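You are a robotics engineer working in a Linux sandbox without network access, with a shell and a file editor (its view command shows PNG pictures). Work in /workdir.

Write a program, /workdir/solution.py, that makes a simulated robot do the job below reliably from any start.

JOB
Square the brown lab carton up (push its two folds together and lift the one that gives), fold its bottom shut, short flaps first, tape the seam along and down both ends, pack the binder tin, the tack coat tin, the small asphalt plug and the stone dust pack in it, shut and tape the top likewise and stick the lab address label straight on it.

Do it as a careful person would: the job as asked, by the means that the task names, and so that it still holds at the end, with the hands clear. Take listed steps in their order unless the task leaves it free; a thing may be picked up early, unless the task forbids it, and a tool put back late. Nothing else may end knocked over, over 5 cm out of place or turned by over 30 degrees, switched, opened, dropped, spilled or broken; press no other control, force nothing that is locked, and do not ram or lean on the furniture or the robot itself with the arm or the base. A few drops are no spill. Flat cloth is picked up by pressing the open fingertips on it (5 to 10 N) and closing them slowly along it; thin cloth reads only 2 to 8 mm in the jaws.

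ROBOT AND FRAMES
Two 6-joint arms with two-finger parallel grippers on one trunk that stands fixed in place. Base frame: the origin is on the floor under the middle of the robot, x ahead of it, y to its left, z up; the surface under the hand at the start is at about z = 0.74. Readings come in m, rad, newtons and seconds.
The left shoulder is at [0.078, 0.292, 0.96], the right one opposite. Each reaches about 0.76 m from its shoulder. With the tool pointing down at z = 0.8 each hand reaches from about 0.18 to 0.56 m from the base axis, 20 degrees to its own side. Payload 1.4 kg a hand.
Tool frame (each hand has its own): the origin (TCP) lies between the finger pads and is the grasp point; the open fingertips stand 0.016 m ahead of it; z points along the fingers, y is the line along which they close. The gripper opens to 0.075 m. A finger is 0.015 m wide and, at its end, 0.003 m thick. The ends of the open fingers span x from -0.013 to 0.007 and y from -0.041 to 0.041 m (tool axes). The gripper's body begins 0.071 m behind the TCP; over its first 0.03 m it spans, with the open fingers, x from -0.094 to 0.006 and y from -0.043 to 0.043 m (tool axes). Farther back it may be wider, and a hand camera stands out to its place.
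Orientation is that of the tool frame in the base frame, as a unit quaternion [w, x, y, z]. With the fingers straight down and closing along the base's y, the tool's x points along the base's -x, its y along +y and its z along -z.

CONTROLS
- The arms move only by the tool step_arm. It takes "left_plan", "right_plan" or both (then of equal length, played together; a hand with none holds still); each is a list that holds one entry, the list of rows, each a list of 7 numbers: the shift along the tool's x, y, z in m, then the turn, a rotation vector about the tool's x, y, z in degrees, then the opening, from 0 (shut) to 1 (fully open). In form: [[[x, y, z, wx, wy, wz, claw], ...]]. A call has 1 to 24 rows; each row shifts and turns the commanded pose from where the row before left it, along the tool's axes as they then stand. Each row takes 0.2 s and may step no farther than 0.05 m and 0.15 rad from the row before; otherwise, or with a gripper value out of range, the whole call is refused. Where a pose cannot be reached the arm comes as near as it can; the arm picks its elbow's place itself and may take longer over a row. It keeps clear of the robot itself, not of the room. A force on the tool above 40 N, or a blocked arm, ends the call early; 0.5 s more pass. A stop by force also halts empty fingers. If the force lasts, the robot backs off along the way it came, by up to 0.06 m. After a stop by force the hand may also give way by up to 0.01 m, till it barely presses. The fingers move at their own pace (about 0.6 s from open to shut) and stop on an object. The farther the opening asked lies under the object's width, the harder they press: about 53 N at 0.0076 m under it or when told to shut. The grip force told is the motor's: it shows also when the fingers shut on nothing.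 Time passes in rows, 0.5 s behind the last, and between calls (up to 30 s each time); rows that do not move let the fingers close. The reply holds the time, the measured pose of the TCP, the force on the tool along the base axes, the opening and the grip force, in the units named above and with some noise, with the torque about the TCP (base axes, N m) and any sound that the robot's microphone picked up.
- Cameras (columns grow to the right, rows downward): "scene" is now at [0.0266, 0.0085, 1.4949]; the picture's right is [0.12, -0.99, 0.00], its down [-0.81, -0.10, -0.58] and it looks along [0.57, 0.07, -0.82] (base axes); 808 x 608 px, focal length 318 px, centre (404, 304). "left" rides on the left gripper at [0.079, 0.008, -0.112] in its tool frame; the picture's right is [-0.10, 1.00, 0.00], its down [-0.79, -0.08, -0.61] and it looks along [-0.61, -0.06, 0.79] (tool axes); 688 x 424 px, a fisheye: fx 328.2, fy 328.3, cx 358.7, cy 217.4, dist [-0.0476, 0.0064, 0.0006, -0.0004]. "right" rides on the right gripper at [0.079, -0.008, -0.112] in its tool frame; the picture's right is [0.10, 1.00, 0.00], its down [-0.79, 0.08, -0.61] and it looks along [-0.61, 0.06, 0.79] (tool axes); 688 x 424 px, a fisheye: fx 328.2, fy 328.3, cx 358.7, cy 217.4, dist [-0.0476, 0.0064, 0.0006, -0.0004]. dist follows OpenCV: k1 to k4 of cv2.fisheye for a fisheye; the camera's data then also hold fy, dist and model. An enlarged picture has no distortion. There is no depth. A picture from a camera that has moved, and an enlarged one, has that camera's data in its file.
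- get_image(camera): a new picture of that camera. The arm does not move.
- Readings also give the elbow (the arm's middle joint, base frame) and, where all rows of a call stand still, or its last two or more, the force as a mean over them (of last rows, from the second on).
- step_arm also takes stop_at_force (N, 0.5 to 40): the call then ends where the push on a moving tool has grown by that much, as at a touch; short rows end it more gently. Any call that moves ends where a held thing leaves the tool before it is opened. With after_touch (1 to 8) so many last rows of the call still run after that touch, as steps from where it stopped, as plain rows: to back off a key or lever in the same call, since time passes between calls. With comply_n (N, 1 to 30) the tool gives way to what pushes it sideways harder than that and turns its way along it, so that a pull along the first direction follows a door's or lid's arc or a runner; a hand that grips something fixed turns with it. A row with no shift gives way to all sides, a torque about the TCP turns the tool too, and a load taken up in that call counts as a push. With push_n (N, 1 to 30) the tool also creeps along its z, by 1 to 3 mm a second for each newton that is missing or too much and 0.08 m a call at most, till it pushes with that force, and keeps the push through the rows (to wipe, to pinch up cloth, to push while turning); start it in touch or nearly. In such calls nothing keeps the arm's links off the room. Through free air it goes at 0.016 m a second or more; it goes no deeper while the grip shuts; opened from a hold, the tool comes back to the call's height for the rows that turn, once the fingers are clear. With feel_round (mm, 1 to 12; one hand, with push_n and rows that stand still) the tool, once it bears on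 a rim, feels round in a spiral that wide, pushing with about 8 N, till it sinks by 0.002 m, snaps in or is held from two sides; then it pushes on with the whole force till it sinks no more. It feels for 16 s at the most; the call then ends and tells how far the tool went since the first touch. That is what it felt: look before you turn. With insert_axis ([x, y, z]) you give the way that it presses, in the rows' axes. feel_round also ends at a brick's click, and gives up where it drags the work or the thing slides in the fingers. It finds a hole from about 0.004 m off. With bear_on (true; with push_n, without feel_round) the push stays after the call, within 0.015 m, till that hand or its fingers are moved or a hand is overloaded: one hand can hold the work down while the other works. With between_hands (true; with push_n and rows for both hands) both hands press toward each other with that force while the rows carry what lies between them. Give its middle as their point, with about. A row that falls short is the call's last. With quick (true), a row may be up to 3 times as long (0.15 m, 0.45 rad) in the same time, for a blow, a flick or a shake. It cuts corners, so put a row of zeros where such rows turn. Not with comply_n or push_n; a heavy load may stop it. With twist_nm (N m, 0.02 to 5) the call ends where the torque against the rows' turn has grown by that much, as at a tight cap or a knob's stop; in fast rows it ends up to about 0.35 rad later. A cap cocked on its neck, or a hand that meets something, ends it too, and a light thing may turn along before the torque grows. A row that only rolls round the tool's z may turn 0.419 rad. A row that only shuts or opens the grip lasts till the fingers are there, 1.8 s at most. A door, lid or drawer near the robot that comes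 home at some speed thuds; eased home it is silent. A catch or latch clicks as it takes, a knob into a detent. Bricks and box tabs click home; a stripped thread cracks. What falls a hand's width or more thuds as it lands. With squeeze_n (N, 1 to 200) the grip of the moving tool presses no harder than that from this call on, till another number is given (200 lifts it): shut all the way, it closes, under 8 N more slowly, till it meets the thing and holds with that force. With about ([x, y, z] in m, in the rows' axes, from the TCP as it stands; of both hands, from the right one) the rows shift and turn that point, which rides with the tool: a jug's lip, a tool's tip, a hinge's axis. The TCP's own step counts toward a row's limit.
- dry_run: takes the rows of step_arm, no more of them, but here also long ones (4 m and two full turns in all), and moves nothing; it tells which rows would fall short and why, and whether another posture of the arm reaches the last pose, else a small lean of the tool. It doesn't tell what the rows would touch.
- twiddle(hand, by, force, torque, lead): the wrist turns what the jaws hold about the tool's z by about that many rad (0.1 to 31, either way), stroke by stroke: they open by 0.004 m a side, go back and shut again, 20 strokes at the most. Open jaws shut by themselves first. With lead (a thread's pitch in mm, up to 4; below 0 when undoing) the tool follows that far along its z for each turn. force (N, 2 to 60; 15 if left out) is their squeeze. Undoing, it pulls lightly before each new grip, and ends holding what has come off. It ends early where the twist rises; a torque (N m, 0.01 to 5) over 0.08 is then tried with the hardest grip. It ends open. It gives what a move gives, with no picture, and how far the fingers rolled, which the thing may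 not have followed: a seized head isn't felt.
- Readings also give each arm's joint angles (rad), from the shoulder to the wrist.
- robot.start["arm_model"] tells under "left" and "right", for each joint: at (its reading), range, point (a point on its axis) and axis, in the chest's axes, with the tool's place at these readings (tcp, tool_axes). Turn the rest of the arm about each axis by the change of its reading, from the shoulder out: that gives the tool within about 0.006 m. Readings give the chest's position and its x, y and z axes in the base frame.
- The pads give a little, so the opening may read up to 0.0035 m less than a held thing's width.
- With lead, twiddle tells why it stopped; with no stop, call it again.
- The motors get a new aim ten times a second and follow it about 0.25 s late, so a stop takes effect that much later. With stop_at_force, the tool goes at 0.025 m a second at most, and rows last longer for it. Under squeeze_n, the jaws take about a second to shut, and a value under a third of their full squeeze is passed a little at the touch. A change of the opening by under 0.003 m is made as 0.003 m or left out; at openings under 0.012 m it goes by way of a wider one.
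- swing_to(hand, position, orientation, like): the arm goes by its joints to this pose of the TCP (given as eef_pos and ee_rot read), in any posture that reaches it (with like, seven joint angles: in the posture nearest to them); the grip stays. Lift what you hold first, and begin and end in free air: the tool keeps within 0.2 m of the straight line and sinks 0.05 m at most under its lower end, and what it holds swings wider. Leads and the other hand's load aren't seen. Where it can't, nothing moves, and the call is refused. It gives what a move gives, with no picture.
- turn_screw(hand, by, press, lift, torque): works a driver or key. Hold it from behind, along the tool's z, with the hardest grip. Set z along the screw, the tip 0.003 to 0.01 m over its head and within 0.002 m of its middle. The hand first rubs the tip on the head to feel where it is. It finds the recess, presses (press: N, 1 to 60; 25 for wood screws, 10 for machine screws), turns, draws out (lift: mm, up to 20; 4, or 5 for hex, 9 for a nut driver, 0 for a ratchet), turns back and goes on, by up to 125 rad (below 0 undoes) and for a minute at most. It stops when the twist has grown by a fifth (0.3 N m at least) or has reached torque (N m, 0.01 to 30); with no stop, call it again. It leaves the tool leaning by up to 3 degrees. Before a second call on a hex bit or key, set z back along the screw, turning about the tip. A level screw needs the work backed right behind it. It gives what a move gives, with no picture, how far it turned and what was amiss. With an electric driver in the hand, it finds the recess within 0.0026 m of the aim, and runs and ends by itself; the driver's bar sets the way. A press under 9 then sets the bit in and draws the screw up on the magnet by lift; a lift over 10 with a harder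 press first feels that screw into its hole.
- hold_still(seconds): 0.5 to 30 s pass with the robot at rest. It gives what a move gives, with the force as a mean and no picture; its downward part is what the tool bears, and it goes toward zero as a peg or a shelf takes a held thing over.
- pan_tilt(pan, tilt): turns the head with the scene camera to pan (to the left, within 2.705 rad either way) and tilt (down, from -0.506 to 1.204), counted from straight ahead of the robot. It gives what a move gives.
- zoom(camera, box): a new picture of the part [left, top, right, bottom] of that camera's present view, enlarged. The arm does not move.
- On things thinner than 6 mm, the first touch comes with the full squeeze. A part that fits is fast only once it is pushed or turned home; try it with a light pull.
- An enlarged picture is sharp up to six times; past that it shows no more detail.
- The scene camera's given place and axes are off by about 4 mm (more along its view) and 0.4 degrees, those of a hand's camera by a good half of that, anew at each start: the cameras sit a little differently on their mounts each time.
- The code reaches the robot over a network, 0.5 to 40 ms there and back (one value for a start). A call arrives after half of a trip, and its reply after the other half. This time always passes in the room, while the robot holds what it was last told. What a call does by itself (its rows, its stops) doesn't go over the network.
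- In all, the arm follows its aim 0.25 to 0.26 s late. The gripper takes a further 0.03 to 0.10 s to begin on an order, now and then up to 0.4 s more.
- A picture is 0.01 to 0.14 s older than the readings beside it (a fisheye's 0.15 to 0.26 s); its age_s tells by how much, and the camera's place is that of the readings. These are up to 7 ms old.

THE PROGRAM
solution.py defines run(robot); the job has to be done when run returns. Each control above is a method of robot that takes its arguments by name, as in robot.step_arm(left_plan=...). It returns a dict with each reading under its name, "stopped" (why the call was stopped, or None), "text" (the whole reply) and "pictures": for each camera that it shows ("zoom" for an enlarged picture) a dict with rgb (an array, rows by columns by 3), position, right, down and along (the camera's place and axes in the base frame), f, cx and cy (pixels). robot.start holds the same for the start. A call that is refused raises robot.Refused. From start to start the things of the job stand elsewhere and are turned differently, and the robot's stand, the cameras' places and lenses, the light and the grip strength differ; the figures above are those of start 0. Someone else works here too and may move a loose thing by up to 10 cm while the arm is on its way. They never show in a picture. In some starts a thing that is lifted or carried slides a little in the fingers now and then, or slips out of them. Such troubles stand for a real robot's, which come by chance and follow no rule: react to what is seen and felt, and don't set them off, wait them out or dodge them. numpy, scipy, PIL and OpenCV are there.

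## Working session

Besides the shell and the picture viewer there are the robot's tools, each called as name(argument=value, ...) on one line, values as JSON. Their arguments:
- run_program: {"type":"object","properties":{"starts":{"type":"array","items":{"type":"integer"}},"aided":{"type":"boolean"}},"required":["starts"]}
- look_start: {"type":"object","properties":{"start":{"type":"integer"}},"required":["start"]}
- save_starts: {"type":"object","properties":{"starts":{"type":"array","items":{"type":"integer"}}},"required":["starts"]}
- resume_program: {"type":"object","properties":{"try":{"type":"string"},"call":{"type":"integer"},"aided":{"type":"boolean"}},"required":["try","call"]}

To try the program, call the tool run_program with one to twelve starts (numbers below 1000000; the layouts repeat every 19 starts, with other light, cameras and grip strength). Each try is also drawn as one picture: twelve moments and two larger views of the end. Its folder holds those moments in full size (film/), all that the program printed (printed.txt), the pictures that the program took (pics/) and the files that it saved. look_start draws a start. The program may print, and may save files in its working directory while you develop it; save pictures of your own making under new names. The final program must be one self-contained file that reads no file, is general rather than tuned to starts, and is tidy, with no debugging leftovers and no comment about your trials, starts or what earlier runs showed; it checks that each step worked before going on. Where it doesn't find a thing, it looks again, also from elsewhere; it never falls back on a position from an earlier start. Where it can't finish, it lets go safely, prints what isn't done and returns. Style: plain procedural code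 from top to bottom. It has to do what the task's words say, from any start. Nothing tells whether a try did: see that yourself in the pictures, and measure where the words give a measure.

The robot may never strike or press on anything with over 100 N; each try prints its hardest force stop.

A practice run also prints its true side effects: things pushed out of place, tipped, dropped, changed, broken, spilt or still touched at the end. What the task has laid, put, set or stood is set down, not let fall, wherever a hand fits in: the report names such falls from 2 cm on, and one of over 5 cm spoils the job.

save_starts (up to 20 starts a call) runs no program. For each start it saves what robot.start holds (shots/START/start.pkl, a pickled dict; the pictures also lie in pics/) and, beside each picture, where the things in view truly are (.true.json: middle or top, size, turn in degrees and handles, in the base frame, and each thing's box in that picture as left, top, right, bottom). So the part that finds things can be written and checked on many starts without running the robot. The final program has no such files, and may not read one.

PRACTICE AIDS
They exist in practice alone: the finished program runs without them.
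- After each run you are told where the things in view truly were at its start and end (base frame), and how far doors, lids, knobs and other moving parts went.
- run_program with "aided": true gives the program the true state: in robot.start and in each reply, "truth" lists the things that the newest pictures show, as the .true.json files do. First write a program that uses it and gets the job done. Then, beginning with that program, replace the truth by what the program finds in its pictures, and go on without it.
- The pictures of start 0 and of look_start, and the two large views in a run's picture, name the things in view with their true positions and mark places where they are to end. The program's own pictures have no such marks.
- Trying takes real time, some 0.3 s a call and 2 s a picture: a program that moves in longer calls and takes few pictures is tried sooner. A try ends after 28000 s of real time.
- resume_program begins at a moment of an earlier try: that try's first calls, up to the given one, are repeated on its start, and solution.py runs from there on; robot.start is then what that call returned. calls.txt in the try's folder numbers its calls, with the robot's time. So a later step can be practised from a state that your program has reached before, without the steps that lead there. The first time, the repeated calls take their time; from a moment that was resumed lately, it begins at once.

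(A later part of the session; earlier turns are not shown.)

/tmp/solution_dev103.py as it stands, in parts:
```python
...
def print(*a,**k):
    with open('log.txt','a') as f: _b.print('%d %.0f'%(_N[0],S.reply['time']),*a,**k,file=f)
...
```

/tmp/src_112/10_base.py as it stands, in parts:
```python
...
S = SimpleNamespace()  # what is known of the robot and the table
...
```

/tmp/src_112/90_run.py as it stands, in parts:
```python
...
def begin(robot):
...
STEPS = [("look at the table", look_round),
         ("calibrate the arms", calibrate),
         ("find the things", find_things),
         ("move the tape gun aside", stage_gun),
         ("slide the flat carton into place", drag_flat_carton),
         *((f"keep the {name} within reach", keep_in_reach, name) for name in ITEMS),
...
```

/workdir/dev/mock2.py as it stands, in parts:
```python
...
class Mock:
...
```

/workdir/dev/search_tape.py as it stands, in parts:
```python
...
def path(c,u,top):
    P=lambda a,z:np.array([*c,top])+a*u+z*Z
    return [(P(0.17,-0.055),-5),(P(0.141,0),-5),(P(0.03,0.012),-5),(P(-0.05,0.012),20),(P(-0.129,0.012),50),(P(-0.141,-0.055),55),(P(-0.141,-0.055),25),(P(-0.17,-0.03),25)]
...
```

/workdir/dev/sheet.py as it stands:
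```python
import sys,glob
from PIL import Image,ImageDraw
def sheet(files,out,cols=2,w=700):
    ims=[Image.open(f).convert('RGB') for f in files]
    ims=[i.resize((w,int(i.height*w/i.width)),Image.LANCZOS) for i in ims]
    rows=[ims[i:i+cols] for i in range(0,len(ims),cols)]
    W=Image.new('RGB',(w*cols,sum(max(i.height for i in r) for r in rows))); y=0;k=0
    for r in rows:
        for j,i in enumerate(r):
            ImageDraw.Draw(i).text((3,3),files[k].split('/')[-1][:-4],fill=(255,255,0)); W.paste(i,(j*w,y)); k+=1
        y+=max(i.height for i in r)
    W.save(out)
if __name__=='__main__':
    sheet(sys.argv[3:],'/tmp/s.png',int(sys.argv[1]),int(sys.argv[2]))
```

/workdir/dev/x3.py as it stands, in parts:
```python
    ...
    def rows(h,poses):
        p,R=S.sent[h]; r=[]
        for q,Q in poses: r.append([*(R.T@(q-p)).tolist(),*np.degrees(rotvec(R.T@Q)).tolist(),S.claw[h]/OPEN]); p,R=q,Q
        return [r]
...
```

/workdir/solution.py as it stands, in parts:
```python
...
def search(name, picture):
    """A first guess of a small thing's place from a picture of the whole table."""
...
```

View /tmp/v1.png

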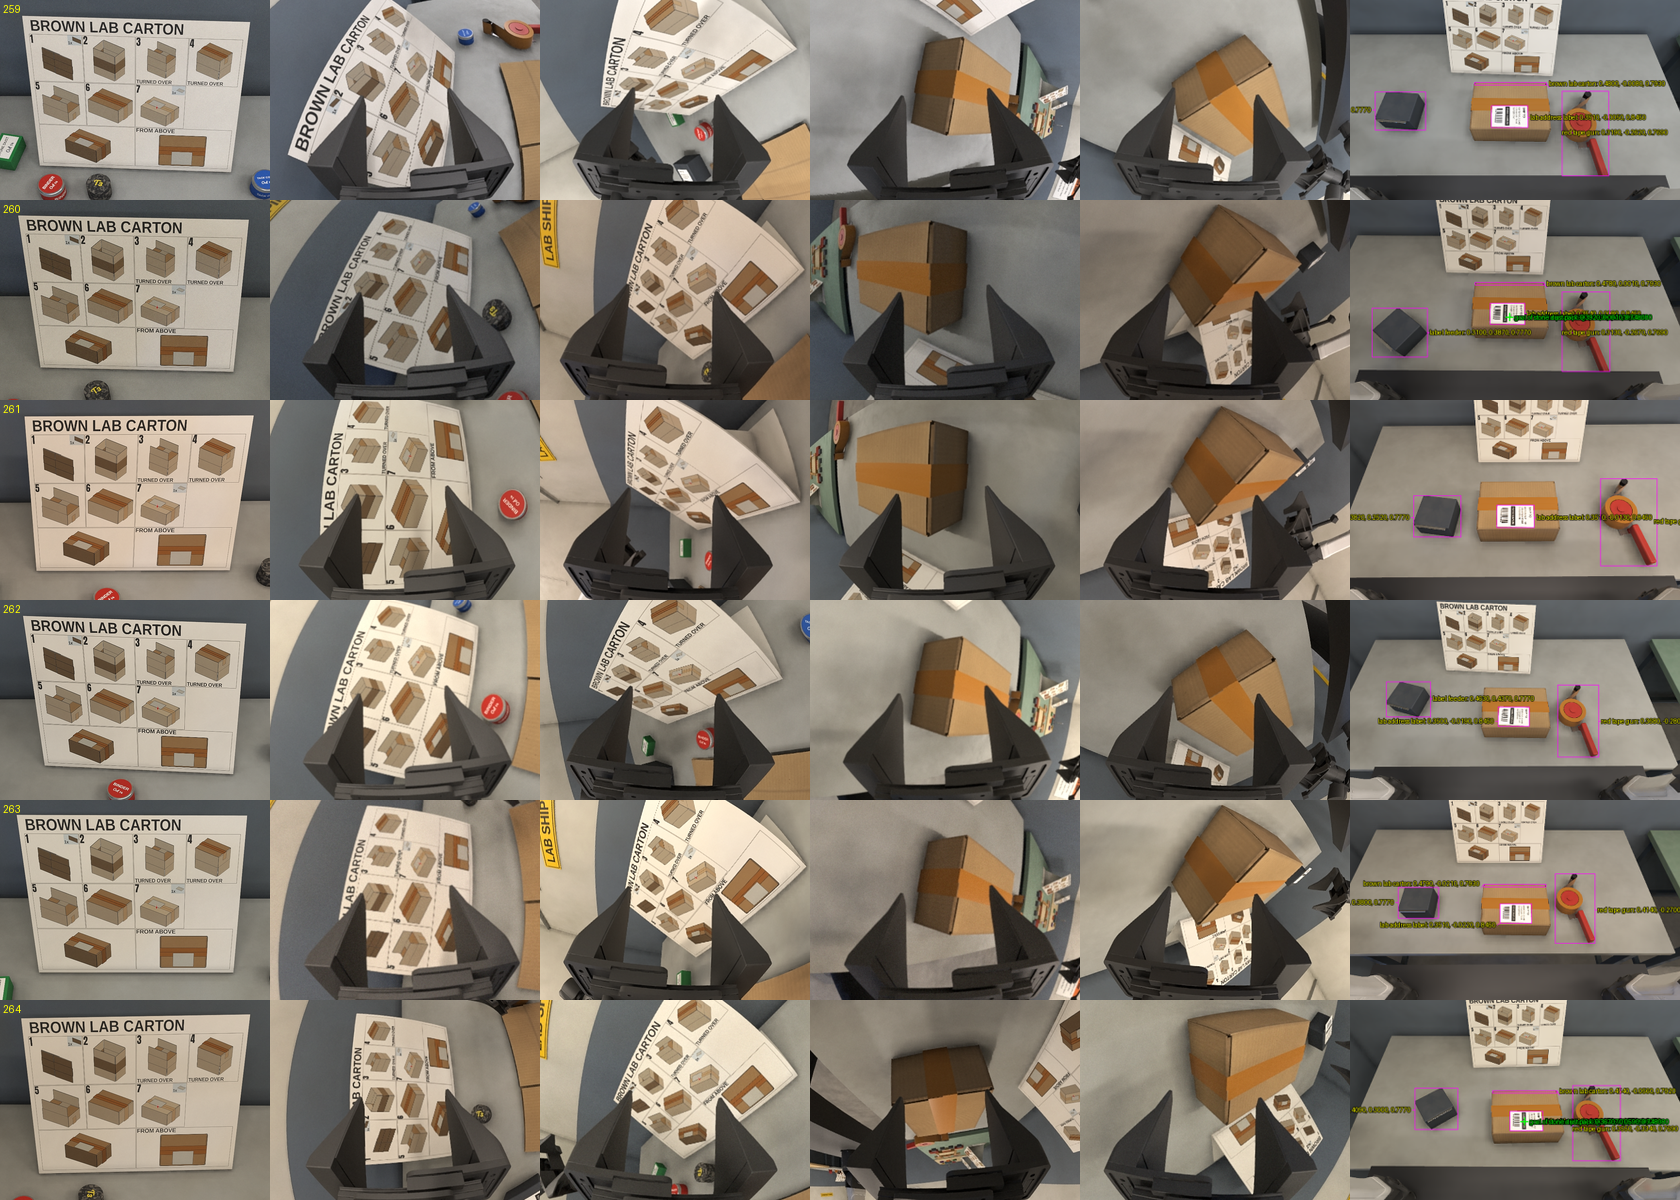

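View /tmp/v2.png

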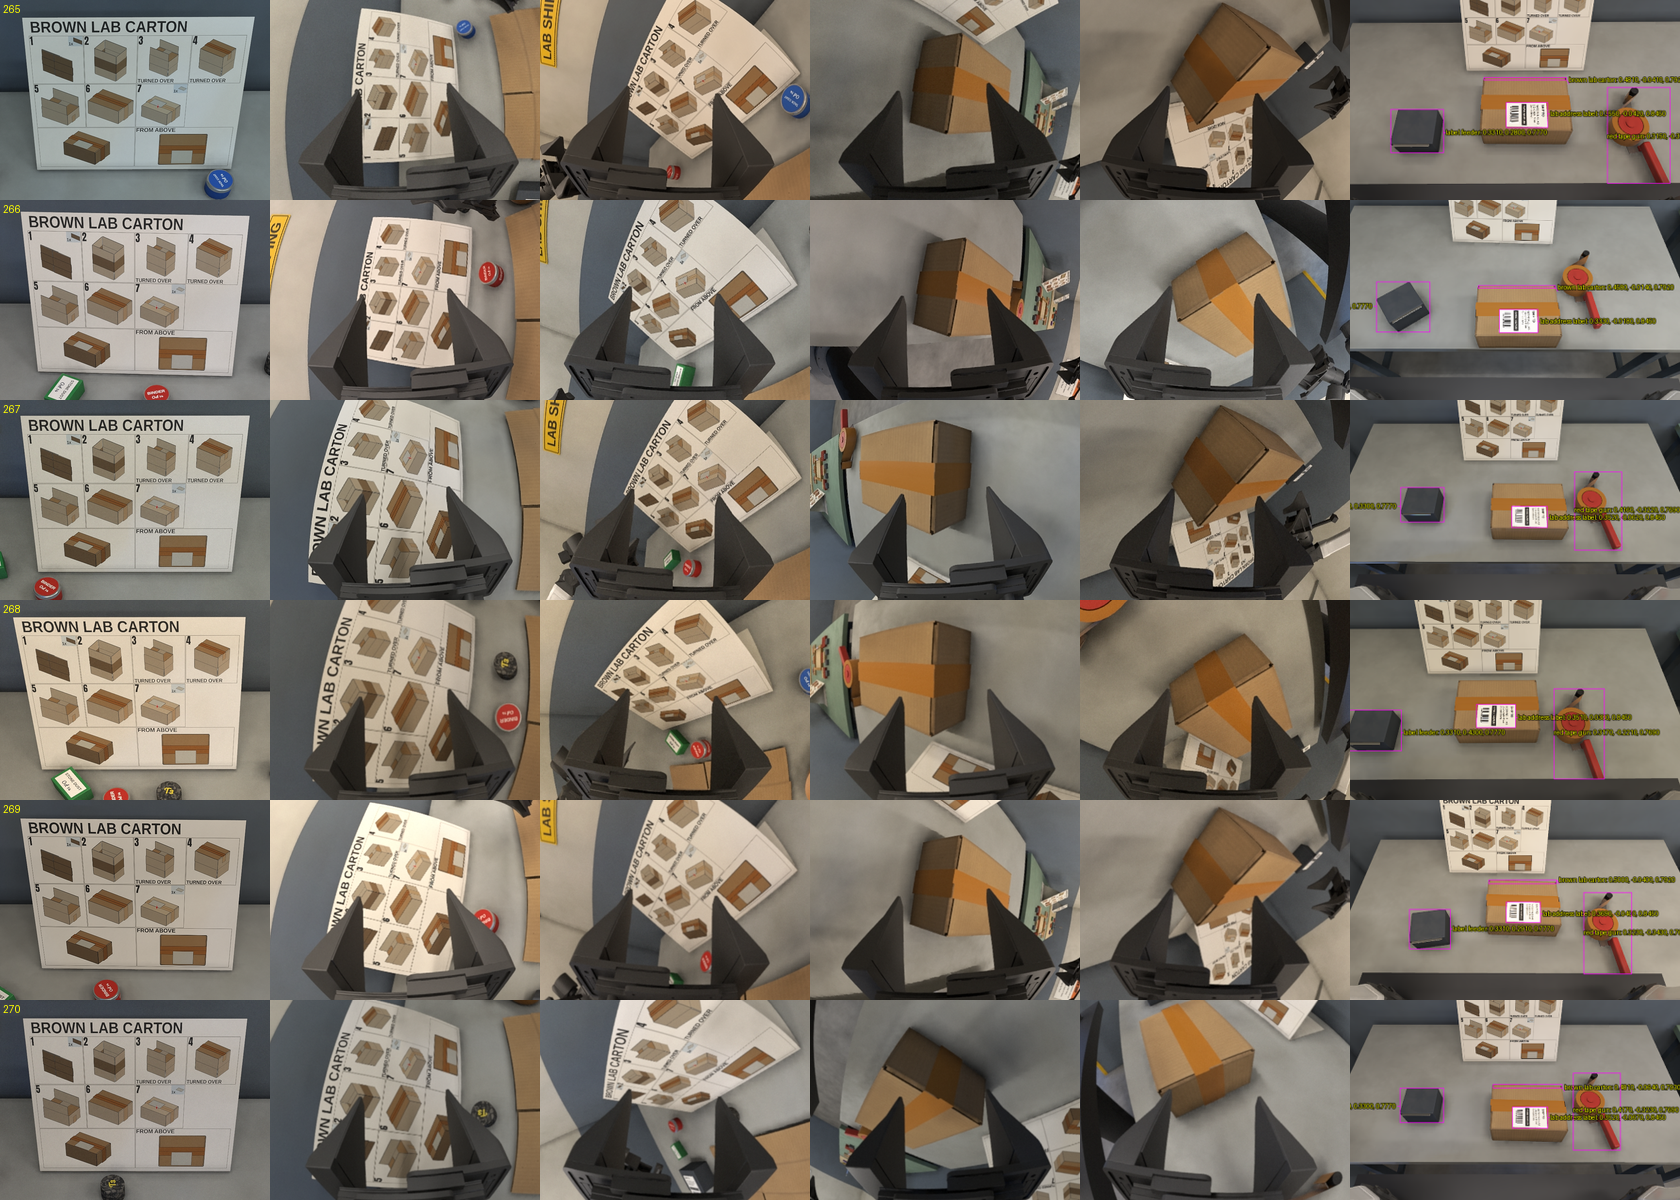

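```bash
cd /workdir; cat > dev/verify2.py <<'EOF'
import sys,glob,os
from PIL import Image,ImageDraw
run=sys.argv[1]; starts=sys.argv[2:]; w,h=210,160; rows=[]
for s in starts:
    fs=sorted(glob.glob(f'/workdir/runs/{run}_start{s}/pics/*.png'),key=lambda f:int(os.path.basename(f).split('_')[0]))
    kind=[os.path.basename(f)[:-4].split('_')[1] for f in fs]; num=[int(os.path.basename(f).split('_')[0]) for f in fs]
    checks=[i for i in range(2,len(fs)-2) if num[i]>150 and kind[i-3:i+1]==['right','zoom','zoom','left'] and 'right' in kind[i+1:i+3] and kind[i+1] in('left','right')]
    i=checks[0]; j=i
    while kind[j+1]=='left': j+=1
    k=j+1
    while kind[k+1]=='right': k+=1
    # the picture of the carton after the last thing went in: the last zoom before the long gap of the short flaps
    top=checks[1]; r=[m for m in range(k+1,top) if kind[m]=='right']
    g=max(range(len(r)-1),key=lambda q:(sum(1 for m in range(r[q],r[q+1]) if kind[m] in('zoom','scene')) if 'left' not in kind[r[q]:r[q+1]] and q>len(r)-14 else 0))
    ims=[Image.open(f).convert('RGB') for f in (fs[i-1],fs[j],fs[k],fs[r[g]+1])]
    ims=[i.crop((100,0,620,385)) if i.size==(688,424) else i for i in ims]
    row=Image.new('RGB',(w*4,h))
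    for j,i in enumerate(ims): row.paste(i.resize((w,h),Image.LANCZOS),(j*w,0))
    ImageDraw.Draw(row).text((3,3),s,fill=(255,255,0)); rows.append(row)
W=Image.new('RGB',(w*8,h*((len(rows)+1)//2)))
for k,r in enumerate(rows): W.paste(r,(k%2*w*4,k//2*h))
W.save('/tmp/v.png')
EOF
python3 dev/verify2.py 112 259 260 261 262 263 264 265 266 267 268 269 270
```

```text
(no output)
```

View /tmp/v.png

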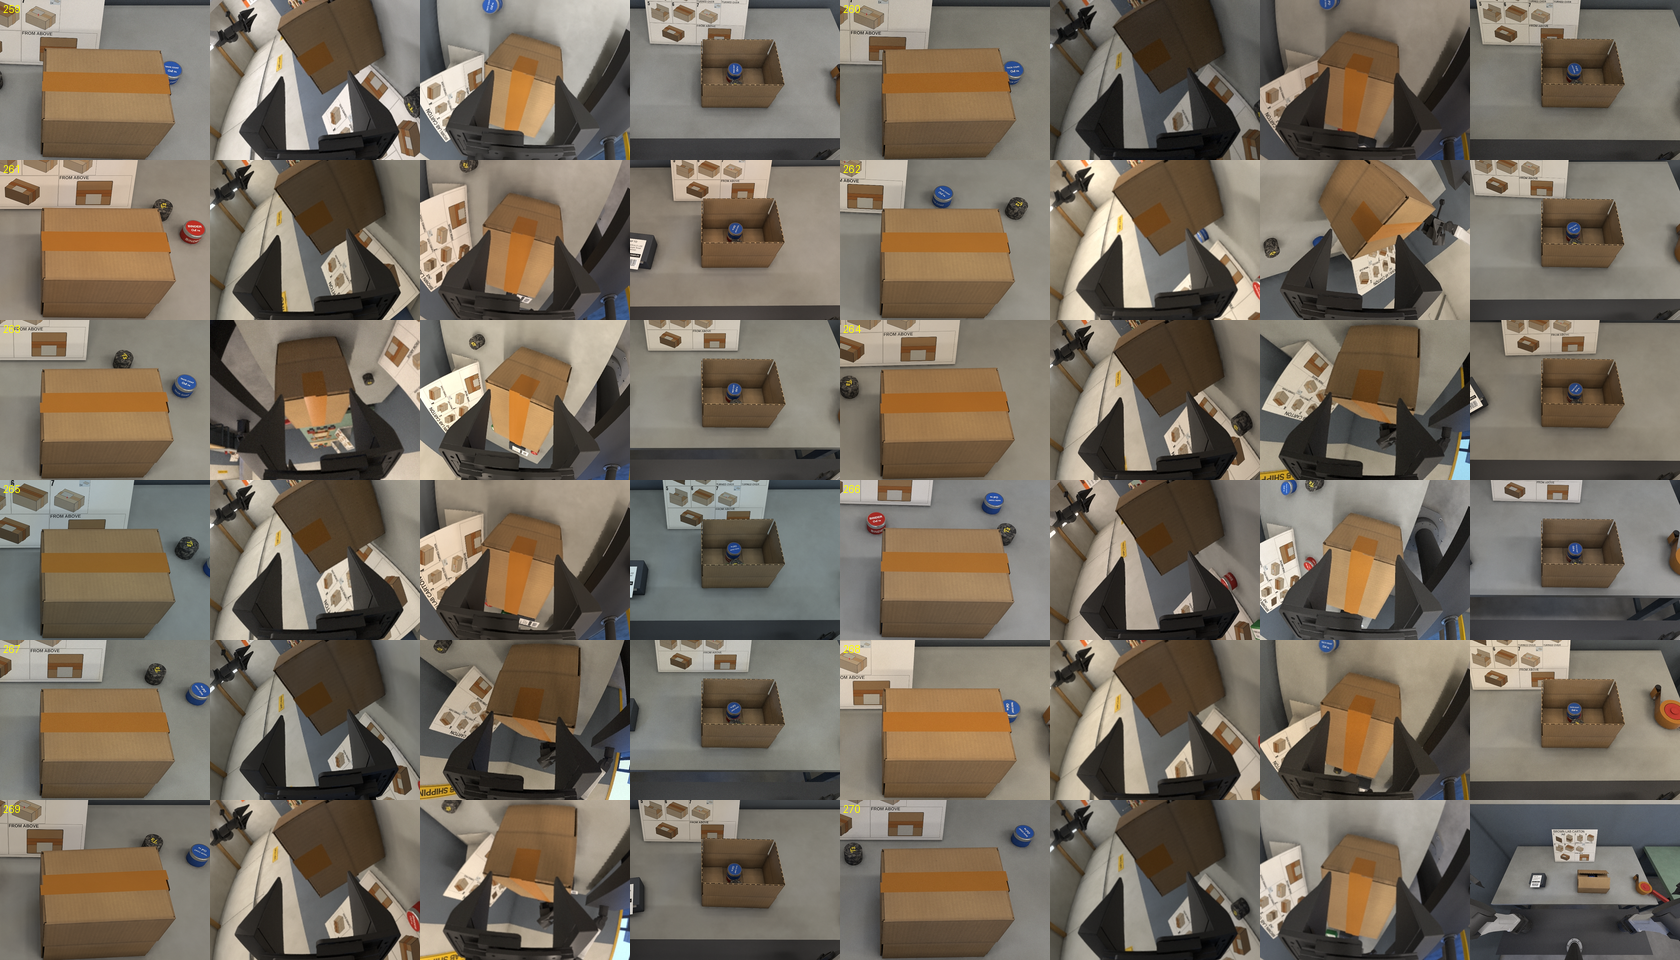

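```bash
cd /workdir; python3 - <<'EOF'
import ast,re,collections
s=open('solution.py').read(); t=ast.parse(s)
names=collections.Counter(n.id for n in ast.walk(t) if isinstance(n,ast.Name) and isinstance(n.ctx,ast.Load))
top=[]
for n in t.body:
    if isinstance(n,(ast.FunctionDef,ast.ClassDef)): top.append(n.name)
    elif isinstance(n,ast.Assign): top+=[x.id for tg in n.targets for x in ast.walk(tg) if isinstance(x,ast.Name)]
    elif isinstance(n,(ast.Import,ast.ImportFrom)): top+=[(a.asname or a.name) for a in n.names]
print('unused',[n for n in top if not names[n]]); print('dupes',[n for n,c in collections.Counter(top).items() if c>1])
print('long lines',sum(len(l)>135 for l in s.split('\n')), max(map(len,s.split('\n'))))
print([l.strip()[:110] for l in s.split('\n') if re.search(r'\bopen\(|print\(|pickle|imwrite|truth',l)])
for f in ast.walk(t):
    if isinstance(f,ast.FunctionDef):
        st={x.id for x in ast.walk(f) if isinstance(x,ast.Name) and isinstance(x.ctx,ast.Store)}|{a.arg for a in f.args.args}
        ld={x.id for x in ast.walk(f) if isinstance(x,ast.Name) and isinstance(x.ctx,ast.Load)}
        if st-ld-{'_'}: print(f.name,st-ld-{'_'})
EOF
sed -n 1,24p solution.py; grep -n "  # " solution.py | sed 's/.*  # /# /' | cut -c1-120
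```

```text
unused ['run']
dupes []
long lines 5 147
['print(f"{step.__name__}: {trouble}")', 'print(f"withdraw: {trouble}")', 'print("Not done:", "; ".join(undone))']
flight {'u'}
"""Square up the lab carton, tape its bottom, pack it, tape its top and label it.

Lengths are in metres, forces in newtons, joint angles in radians and all other angles in degrees.
A pose is a pair of a position and a rotation matrix. The carton's axes are u (along its seam, to
the robot's right) and v (across the seam, away from the robot).
"""
from contextlib import suppress
from itertools import islice, product, repeat
from types import SimpleNamespace

import cv2
import numpy as np
from scipy.optimize import least_squares
from scipy.spatial.distance import cdist
from scipy.spatial.transform import Rotation

X, Y, Z = np.eye(3)
TABLE = 0.74
SIDE = {"left": 1.0, "right": -1.0}
OTHER = {"left": "right", "right": "left"}
OPEN = 0.075

S = SimpleNamespace()  # what is known of the robot and the table

# what is known of the robot and the table
# of the motors, N m per rad
# between motor and link, rad per N m
# the angle between the walls of the carton as it comes
# the angles of the flaps at a taped end
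# a hand casts dark shadows
# the handle is hidden, and the hub doesn't tell the turn
# a slanting view tells their distance poorly
# the gun may hang nose down and touch the table early
# a flatter tip slips
# the fingertips' edge on the camera's side
# clear of the gun's way
# a pass that was broken off may have done it
# a push makes the roller drift toward the robot
# the gun may have swivelled since
# two stacks that the short flaps can swing past:
# the side, and what lies under
# the wrist's housing has to clear the far flap
# the label bends at its thirds
# of the rest of a held label against its first third
# of the label's far end over the carton
# only a precaution
```

```bash
cd /workdir; awk '$1>=640 && $1<=672' runs/112_start270/calls.txt | cut -c1-110 | head -40; P=runs/112_start270/pics; python3 dev/sheet.py 3 520 $P/663_scene.png $P/664_zoom.png $P/683_zoom.png $P/707_scene.png $P/708_zoom.png $P/711_zoom.png
```

```text
640 1094.1 s zoom
641 1100.2 s step_arm
642 1103.5 s step_arm
643 1103.5 s get_image
644 1106.5 s step_arm
645 1111.9 s step_arm
646 1113.2 s step_arm
647 1113.2 s get_image
648 1117.2 s step_arm
649 1122.4 s step_arm
650 1123.1 s swing_to
651 1125.6 s step_arm
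652 1131.1 s step_arm
653 1134.2 s step_arm
654 1135.4 s step_arm
655 1136.7 s step_arm
656 1137.7 s step_arm
657 1139.0 s step_arm
658 1139.7 s swing_to
659 1140.4 s swing_to
660 1142.8 s step_arm
661 1145.9 s step_arm
662 1146.6 s swing_to
663 1146.7 s get_image
664 1146.9 s zoom
665 1147.0 s zoom
666 1147.1 s get_image
667 1147.3 s zoom
668 1150.5 s step_arm
669 1151.5 s hold_still
670 1151.5 s get_image
671 1152.7 s step_arm
672 1153.4 s step_arm
```

View /tmp/s.png

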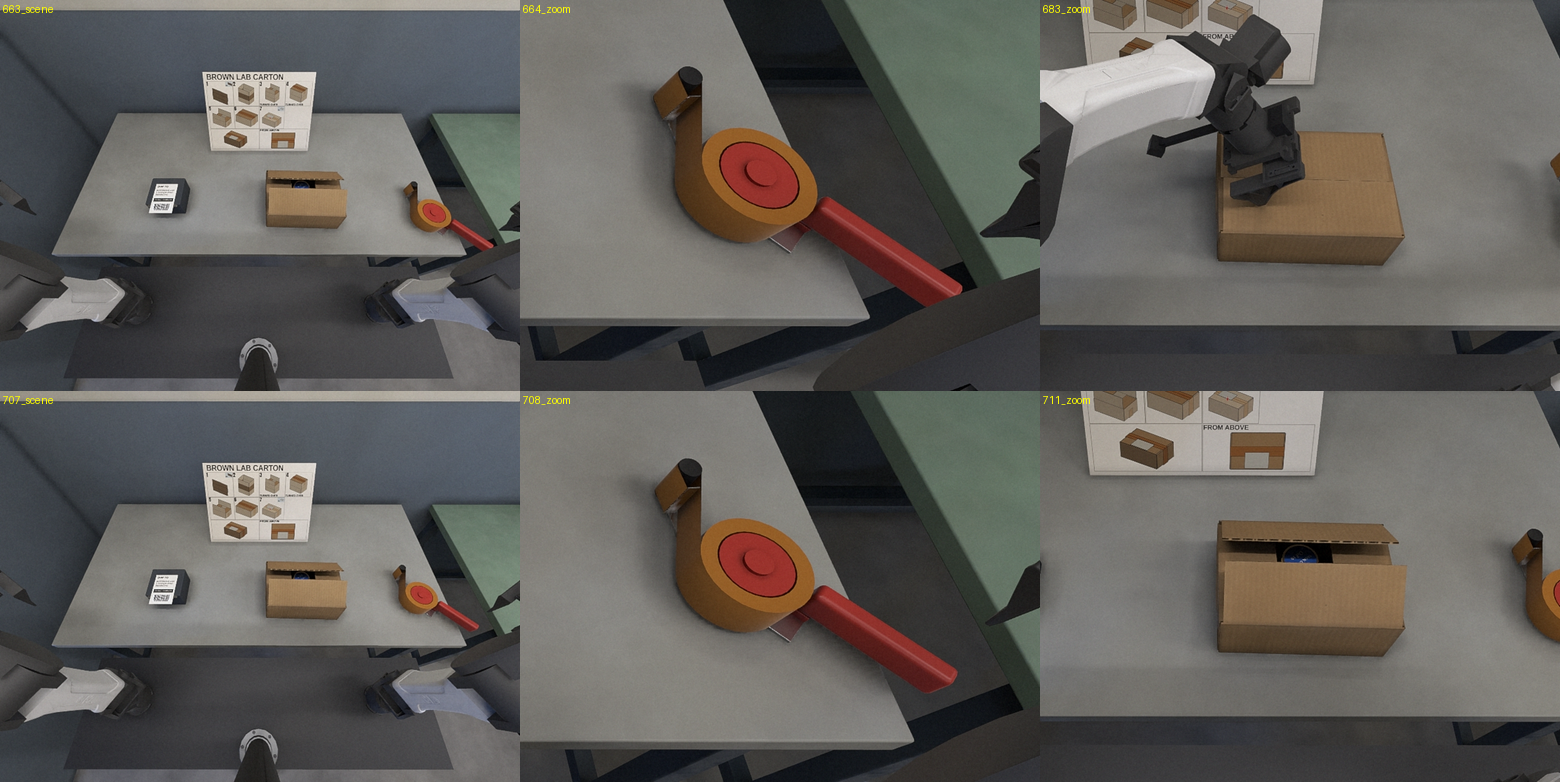

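```bash
cd /workdir; cat > dev/edge.py <<'EOF'
"""edge.py layouts...: how near the table's edge loads are carried"""
import sys,copy,builtins
sys.argv.append('-q'); __name__='x'
exec(open('/workdir/dev/mock2.py').read())
quiet=lambda *a,**k:None
_play=play; LOG=[]
def play(paths,**k):
    fr=[f for f in traceback.extract_stack() if '/src/' in f.filename]
    for h,p in paths.items():
        if (l:=S.held[h]) and l.name!='label':
            front,back,right,left=S.table
            c=np.array([a[0]+a[1]@l.centre for a in p]); m=np.minimum(np.minimum(c[:,0]-front,c[:,1]-right),left-c[:,1])
            LOG.append((l.name,'/'.join(f.name for f in fr if f.name not in('play','move','attempt','<listcomp>'))[-34:],m,c))
    return _play(paths,**k)
for n in [int(a) for a in sys.argv[1:] if a.isdigit()]:
    M=Mock(n); M.n=n; M.rng=np.random.default_rng(n); print=quiet; begin(M); LOG.clear()
    for what,step,*a in STEPS: step(*a)
    out=[]
    for name,where,m,c in LOG:
        if m.min()<0.05: k=m.argmin(); out.append('%s %s %d/%d min %.0f at row %d z%.2f'%(name[:5],where[-22:],(m<0.05).sum(),len(m),m.min()*1000,k,c[k,2]))
    builtins.print(n,np.round(S.table,2)[[0,2]],'; '.join(out),flush=True)
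EOF
(timeout 500 python3 dev/edge.py 0 1 2 3 4 5 6 7 8 > /tmp/s1.txt 2>&1 & timeout 500 python3 dev/edge.py 9 10 11 12 13 14 15 16 17 18 > /tmp/s2.txt 2>&1; wait); cat /tmp/s1.txt /tmp/s2.txt | cut -c1-520
```

```text
Traceback (most recent call last):
  File "/workdir/dev/edge.py", line 17, in <module>
    for what,step,*a in STEPS: step(*a)
                               ~~~~^^^^
  File "<string>", line 58, in look_round
  File "/workdir/src/26_motion.py", line 166, in park
    travel(away)
    ~~~~~~^^^^^^
  File "/workdir/src/26_motion.py", line 153, in travel
    return play(paths)
  File "/workdir/dev/edge.py", line 14, in play
    return _play(paths,**k)
  File "<string>", line 82, in play
  File "<string>", line 82, in play
  File "<string>", line 82, in play
  [Previous line repeated 983 more times]
  File "<string>", line 78, in play
  File "<string>", line 23, in mark
RecursionError: maximum recursion depth exceeded
Traceback (most recent call last):
  File "/workdir/dev/edge.py", line 17, in <module>
    for what,step,*a in STEPS: step(*a)
                               ~~~~^^^^
  File "<string>", line 58, in look_round
  File "/workdir/src/26_motion.py", line 166, in park
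    travel(away)
    ~~~~~~^^^^^^
  File "/workdir/src/26_motion.py", line 153, in travel
    return play(paths)
  File "/workdir/dev/edge.py", line 14, in play
    return _play(paths,**k)
  File "<string>", line 82, in play
  File "<string>", line 82, in play
  File "<string>", line 82, in play
  [Previous line repeated 983 more times]
  File "<string>", line 78, in play
  File "<string>", line 23, in mark
RecursionError: maximum recursion depth exceeded
```

```bash
cd /workdir; sed -i 's/_play=play; LOG/_play9=play; LOG/; s/return _play(paths/return _play9(paths/' dev/edge.py
(timeout 500 python3 dev/edge.py 0 1 2 3 4 5 6 7 8 > /tmp/s1.txt 2>&1 & timeout 500 python3 dev/edge.py 9 10 11 12 13 14 15 16 17 18 > /tmp/s2.txt 2>&1; wait); cat /tmp/s1.txt /tmp/s2.txt | head -22 | cut -c1-420
```

```text
0 [ 0.28 -0.66] binde e_item/put_down/travel 5/16 min 37 at row 11 z0.88; binde ve_item/put_down/lower 3/3 min 41 at row 0 z0.80; binde m/put_down/lower/shift 4/4 min 50 at row 0 z0.78; binde ve_item/put_down/lower 2/2 min 50 at row 0 z0.77; binde em/put_down/lower/grip 4/4 min 50 at row 0 z0.77; binde pack/take_item/lift 7/7 min 50 at row 0 z0.77; binde pack/travel 1/17 min 50 at row 3 z0.95
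1 [ 0.25 -0.7 ] binde e_item/put_down/travel 3/12 min 47 at row 9 z0.86; binde ve_item/put_down/lower 3/3 min 48 at row 0 z0.80; binde m/put_down/lower/shift 4/4 min 50 at row 0 z0.77; binde ve_item/put_down/lower 2/2 min 50 at row 0 z0.76; binde em/put_down/lower/grip 4/4 min 50 at row 0 z0.76; binde pack/take_item/lift 7/7 min 50 at row 0 z0.77; binde pack/travel 1/15 min 50 at row 3 z0.95
2 [ 0.13 -0.6 ] 
3 [ 0.13 -0.72] 
4 [ 0.23 -0.7 ] 
5 [ 0.13 -0.7 ] 
6 [ 0.27 -0.64] binde e_item/put_down/travel 1/12 min 41 at row 11 z0.80; binde ve_item/put_down/lower 3/3 min 44 at row 0 z0.79; binde m/put_down/lower/shift 4/4 min 50 at row 0 z0.77; binde ve_item/put_down/lower 2/2 min 50 at row 0 z0.76; binde em/put_down/lower/grip 4/4 min 50 at row 0 z0.76; binde pack/take_item/lift 7/7 min 50 at row 0 z0.77; binde pack/travel 1/15 min 50 at row 3 z0.95; stone e_item/put_down/t
7 [ 0.23 -0.76] stone ve_item/put_down/lower 1/3 min 50 at row 2 z0.78; stone m/put_down/lower/shift 4/4 min 50 at row 0 z0.78; stone ve_item/put_down/lower 2/2 min 50 at row 0 z0.77; stone em/put_down/lower/grip 4/4 min 50 at row 0 z0.77; stone pack/take_item/lift 7/7 min 50 at row 0 z0.77; stone pack/travel 1/17 min 50 at row 1 z0.87
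8 [ 0.12 -0.76] 
9 [ 0.27 -0.65] binde e_item/put_down/travel 1/12 min 44 at row 11 z0.80; binde ve_item/put_down/lower 3/3 min 46 at row 0 z0.80; binde m/put_down/lower/shift 4/4 min 50 at row 0 z0.78; binde ve_item/put_down/lower 2/2 min 50 at row 0 z0.77; binde em/put_down/lower/grip 4/4 min 50 at row 0 z0.77; binde pack/take_item/lift 7/7 min 50 at row 0 z0.77; binde pack/travel 1/15 min 50 at row 3 z0.95
10 [ 0.15 -0.6 ] 
11 [ 0.24 -0.6 ] binde e_item/put_down/travel 1/13 min 48 at row 12 z0.81; binde ve_item/put_down/lower 3/3 min 49 at row 0 z0.80; binde m/put_down/lower/shift 4/4 min 50 at row 0 z0.78; binde ve_item/put_down/lower 2/2 min 50 at row 0 z0.76; binde em/put_down/lower/grip 4/4 min 50 at row 0 z0.76; binde pack/take_item/lift 7/7 min 50 at row 0 z0.77; binde pack/travel 1/15 min 50 at row 3 z0.95; stone e_item/put_down/
12 [ 0.13 -0.63] 
13 [ 0.12 -0.63] 
14 [ 0.18 -0.76] 
15 [ 0.18 -0.65] 
16 [ 0.24 -0.65] 
17 [ 0.17 -0.75] gun ve_gun/put_down/travel 4/22 min 48 at row 18 z0.87; gun ove_gun/put_down/lower 1/3 min 50 at row 0 z0.80; gun turn_gun/move_gun/lift 4/7 min 48 at row 6 z0.81
18 [ 0.12 -0.75] 
```

```bash
cd /workdir; for s in 263 261; do ls runs/112_start$s/pics | grep png | sort -n | awk -F_ '$1>340 && $1<640' | sed 's/.png//; s/_scene/S/; s/_zoom/z/; s/_right/R/; s/_left/L/' | tr '\n' ' '; echo; done
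```

```text
348R 360z 361z 364L 367R 371S 372z 382S 383z 394S 395z 396S 397z 398S 399z 402L 408S 409z 410z 411z 412S 413z 416L 432S 433z 434z 438R 465z 466S 467z 468S 469z 472L 491S 492z 493z 497R 522z 523S 524z 525S 526z 529R 548S 549z 550z 553R 575z 576S 577z 578S 579z 582R 599S 600z 601z 604R 624z 625S 626z 636z 
343R 354z 355z 358L 361R 365S 366z 367z 377S 378z 390S 391z 392S 393z 402S 403z 404S 405z 408R 424S 425z 426z 429R 453z 454S 455z 456S 457z 460L 479S 480z 481z 485R 489S 490z 491z 492S 493z 496L 512S 513z 514S 515z 516z 520R 542z 543S 544z 545S 546z 549R 565S 566z 567z 570R 593z 594S 595z 596S 597z 600R 618S 619z 620z 623R 
```

```bash
cd /workdir; P=runs/112_start263/pics; Q=runs/112_start261/pics; python3 dev/sheet.py 4 420 $P/398_scene.png $P/402_left.png $P/409_zoom.png $P/416_left.png $Q/480_zoom.png $Q/485_right.png $Q/489_scene.png $Q/512_scene.png
```

```text
(no output)
```

View /tmp/s.png

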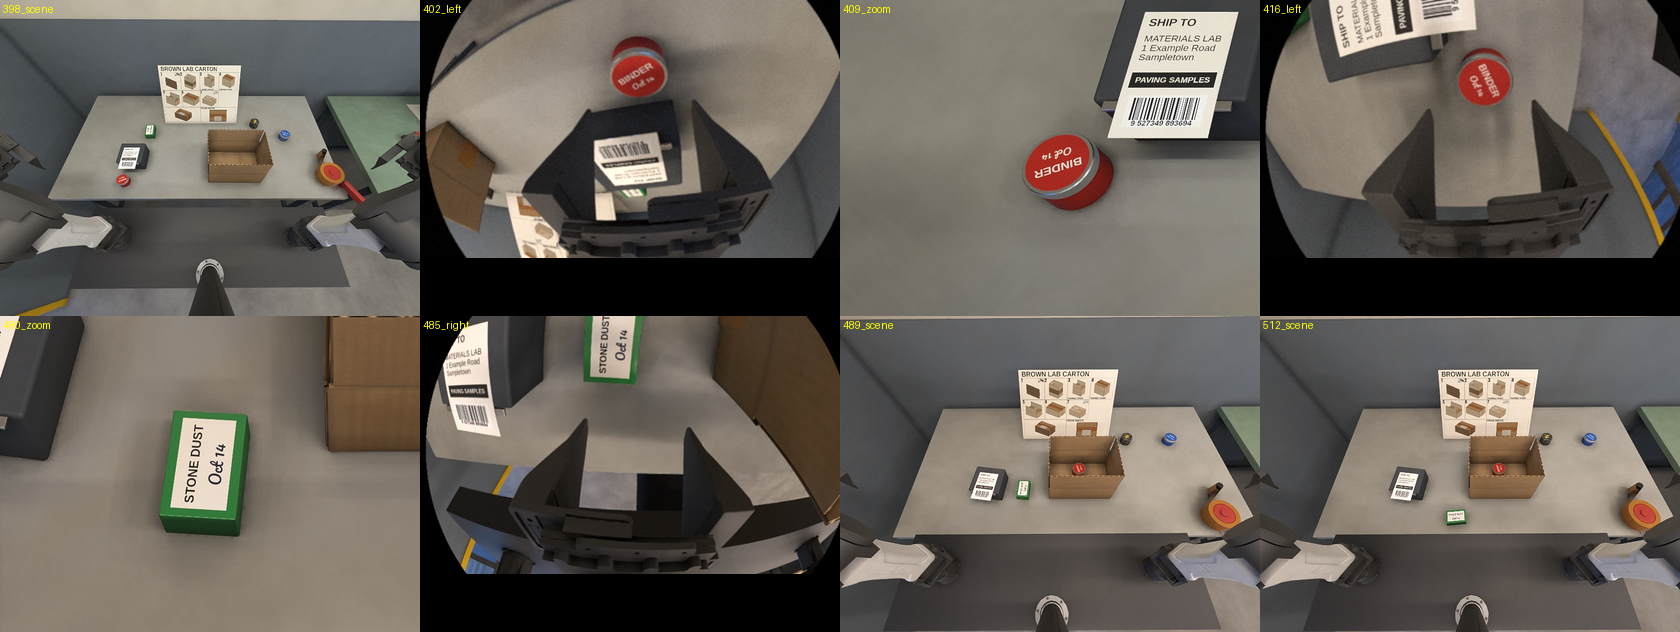

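```bash
cd /workdir; for d in runs/*_start*; do s=${d##*start}; r=${d#runs/}; r=${r%%_*}; if [ $((s % 19)) = 16 ] && [ $((10#$r)) -ge 85 ]; then echo "$d: $(cat $d/printed.txt 2>/dev/null | head -3 | cut -c1-100 | tr '\n' '|') $(grep -h '^[0-9]* [0-9]* pack:' $d/log.txt 2>/dev/null | head -2)"; fi; done; sed -n '/== step 14/,/== step 15/p' runs/103_start225/log.txt | cut -c1-170; awk '$1>=372 && $1<=392' runs/112_start263/calls.txt | tr '\n' ';'; python3 - <<'EOF'
from PIL import Image
P='/workdir/runs/112_start263/pics/'
W=Image.new('RGB',(1200,420))
for k,f in enumerate(('398_scene.png','408_scene.png','412_scene.png')):
    W.paste(Image.open(P+f).crop((200,260,320,386)).resize((400,420),Image.LANCZOS),(400*k,0))
W.save('/tmp/s.png')
EOF
```

```text
runs/086_start149: FAILED stick the label on it| 
runs/091_start187:  
runs/094_start206:  
runs/103_start225:  417 707 pack: the stone dust pack was not gripped
runs/105_start244: pack: the move was stopped: stopped in row 1 (right hand): the held thing left the tool; the command|withdraw: the binder tin slipped out of the fingers|pack: the move was stopped: left hand out of reach, approached as far as the arm can: row 2 (row 2: | 
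runs/107_start244: FAILED tip_it 0| 
runs/112_start263: tape_seam: the move was stopped: stopped in row 8 (right hand): the held thing left the tool; the co|withdraw: the gun slipped out of the fingers|pack: a hand is held up| 
349 608 == step 14 pack the binder tin cpu 30
351 608   carton upright [ 0.386 -0.12 ] -89.7 fold 90.0 share 0.95 err [-0. -1.] 2.6 wall 88 bot -,-,-,- top -,0,1,-
351 608   choose put the carton (0.39 -0.12 -90) 153
353 608   seen scene binder tin err [ 0.9 -1.5]  share 0.93 vis 1.00
353 608   choose put the binder tin down (0.30 0.10 -64) 9
356 614   seen left binder tin err [-1.1 -1.3]  share 0.86 vis 0.70
372 639   seen scene binder tin err [ 1.5 -1. ]  share 0.92 vis 1.00
373 639   carton upright [ 0.385 -0.12 ] -90.0 fold 90.0 share 0.96 err [-1. -1.] 2.3 wall 88 bot -,-,-,- top -,0,1,-
377 648   seen right binder tin err [ 3.2 -2.7]  share 0.88 vis 1.00
400 685   carton upright [ 0.386 -0.12 ] -90.6 fold 90.0 share 0.93 err [ 0.9 -1. ] 1.2 wall 88 bot 90,-,90,90 top 1,0,1,1
400 685 == step 15 pack the stone dust pack cpu 33
372 664.7 s zoom;373 664.8 s get_image;374 666.8 s zoom;375 669.5 s step_arm;376 670.5 s hold_still;377 670.5 s get_image;378 672.2 s step_arm;379 674.1 s step_arm;380 674.8 s step_arm;381 677.5 s step_arm;382 678.8 s hold_still;383 680.9 s step_arm;384 685.6 s step_arm;385 686.7 s step_arm;386 687.5 s step_arm;387 688.8 s step_arm;388 689.7 s step_arm;389 691.2 s step_arm;390 692.7 s step_arm;391 696.3 s step_arm;392 697.0 s swing_to;
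```

View /tmp/s.png

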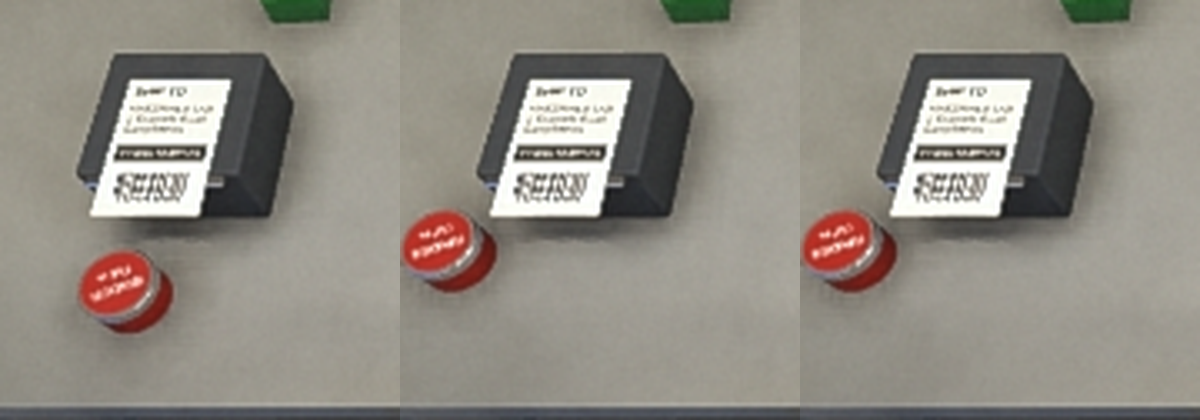

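```bash
cd /workdir; awk 'length>132 {print FILENAME":"FNR": "$0}' src/*.py; grep -n "def flight" -A12 src/70_turning.py
```

```text
src/24_room.py:26:     links = np.vstack([np.linspace(joints[2], joints[3], 8), np.linspace(joints[3], joints[4], 3)[1:], joints[4] + 0.04 * pivots[4]])
src/30_pictures.py:181:     return SimpleNamespace(numbers=best, score=top, visible=(inside & seen).sum() / max(int(inside.sum()), 1), share=share, around=around)
src/40_finding.py:214:     half_done = [changed(guesses[0], upper=upper) for upper in ((60, 60, near, far), (left, right, near, 25), (left, right, near, 45))]
src/65_squaring.py:30:                         product((0, 0.02, -0.015), (-0.1, -0.12, -0.08, -0.14, -0.16, -0.18, -0.06, -0.04))], measures, "open the carton", 0.02)
src/65_squaring.py:33:         ways = [[changed(carton, at=carton.at + (place.at - carton.at) * s ** np.array([a, b]), yaw=carton.yaw + (place.yaw - carton.yaw) * s ** c)
src/65_squaring.py:48:             move({hand: [moved(S.aim[hand], level(goal[0] - pose(hand)[0], 0).clip(-0.02, 0.02))] for hand, goal in tips(place, 0).items()})
src/65_squaring.py:68:         move({hand: [moved(S.aim[hand], 0.0045 * side * u + 0.7 * (heights[hand] - tip(hand)[2]) * Z)] for hand, side in SIDE.items()})
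src/70_turning.py:112:         if any(apart(carton.at, place.at) < tolerance and abs(carton.yaw - place.yaw) < 200 * tolerance for place in (wanted, *tried)):
src/75_closing.py:5:     note("carton", changed(carton, upper=tuple(angles.get(name, old) for name, old in zip(("left", "right", "near", "far"), carton.upper))))
src/75_closing.py:124:     return gun_room(gun, [taping_grasp(gun)]) > 0.005 and gaps(stacked(shape("carton", carton)), skin(shape("gun", gun))).min() > 0.12
src/85_label.py:72:     S.pinches.append(choose([option for option in options if option not in S.pinches[-1:]], measures, "pinch the label", 0.01, -0.008))
src/85_label.py:80:     move({"left": [moved(stop, offset) for stop in (ready, *(picking(label, dip, style, raised) for raised in (0, 15, 30)))]}, 0.003)
src/85_label.py:150:                 lambda n: placed(LOOKS["label"].parts, level(n, middle[2]), rot(Z, n[2])), [*middle[:2], heading(u)], [0.01, 0.01, 4])
23:def flight(carton, target, turn, offset):
24-    """The carton's way just over the table: the point that the hands hold, the yaw and the turn so far."""
25-    centre, u, v = frame(carton)
26-    held = centre + offset[0] * v + offset[1] * Z
27-    profile = (np.vstack([corners(a) for a in shape("carton", carton)]) - held) @ np.column_stack([v, Z])
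28-    end = carton_centre(target) + (offset[0] * cos(turn) + offset[1] * sin(turn)) * toward(target.yaw + 90)
29-    stops = []
30-    for share in np.linspace(0, 1, 19 if turn else 5):
31-        depth = (profile @ [sin(turn * share), -cos(turn * share)]).max()
32-        stops.append((level(held + (end - held) * share, TABLE + depth),
33-                      carton.yaw + (target.yaw - carton.yaw) * share, turn * share))
34-    return stops
35-
```

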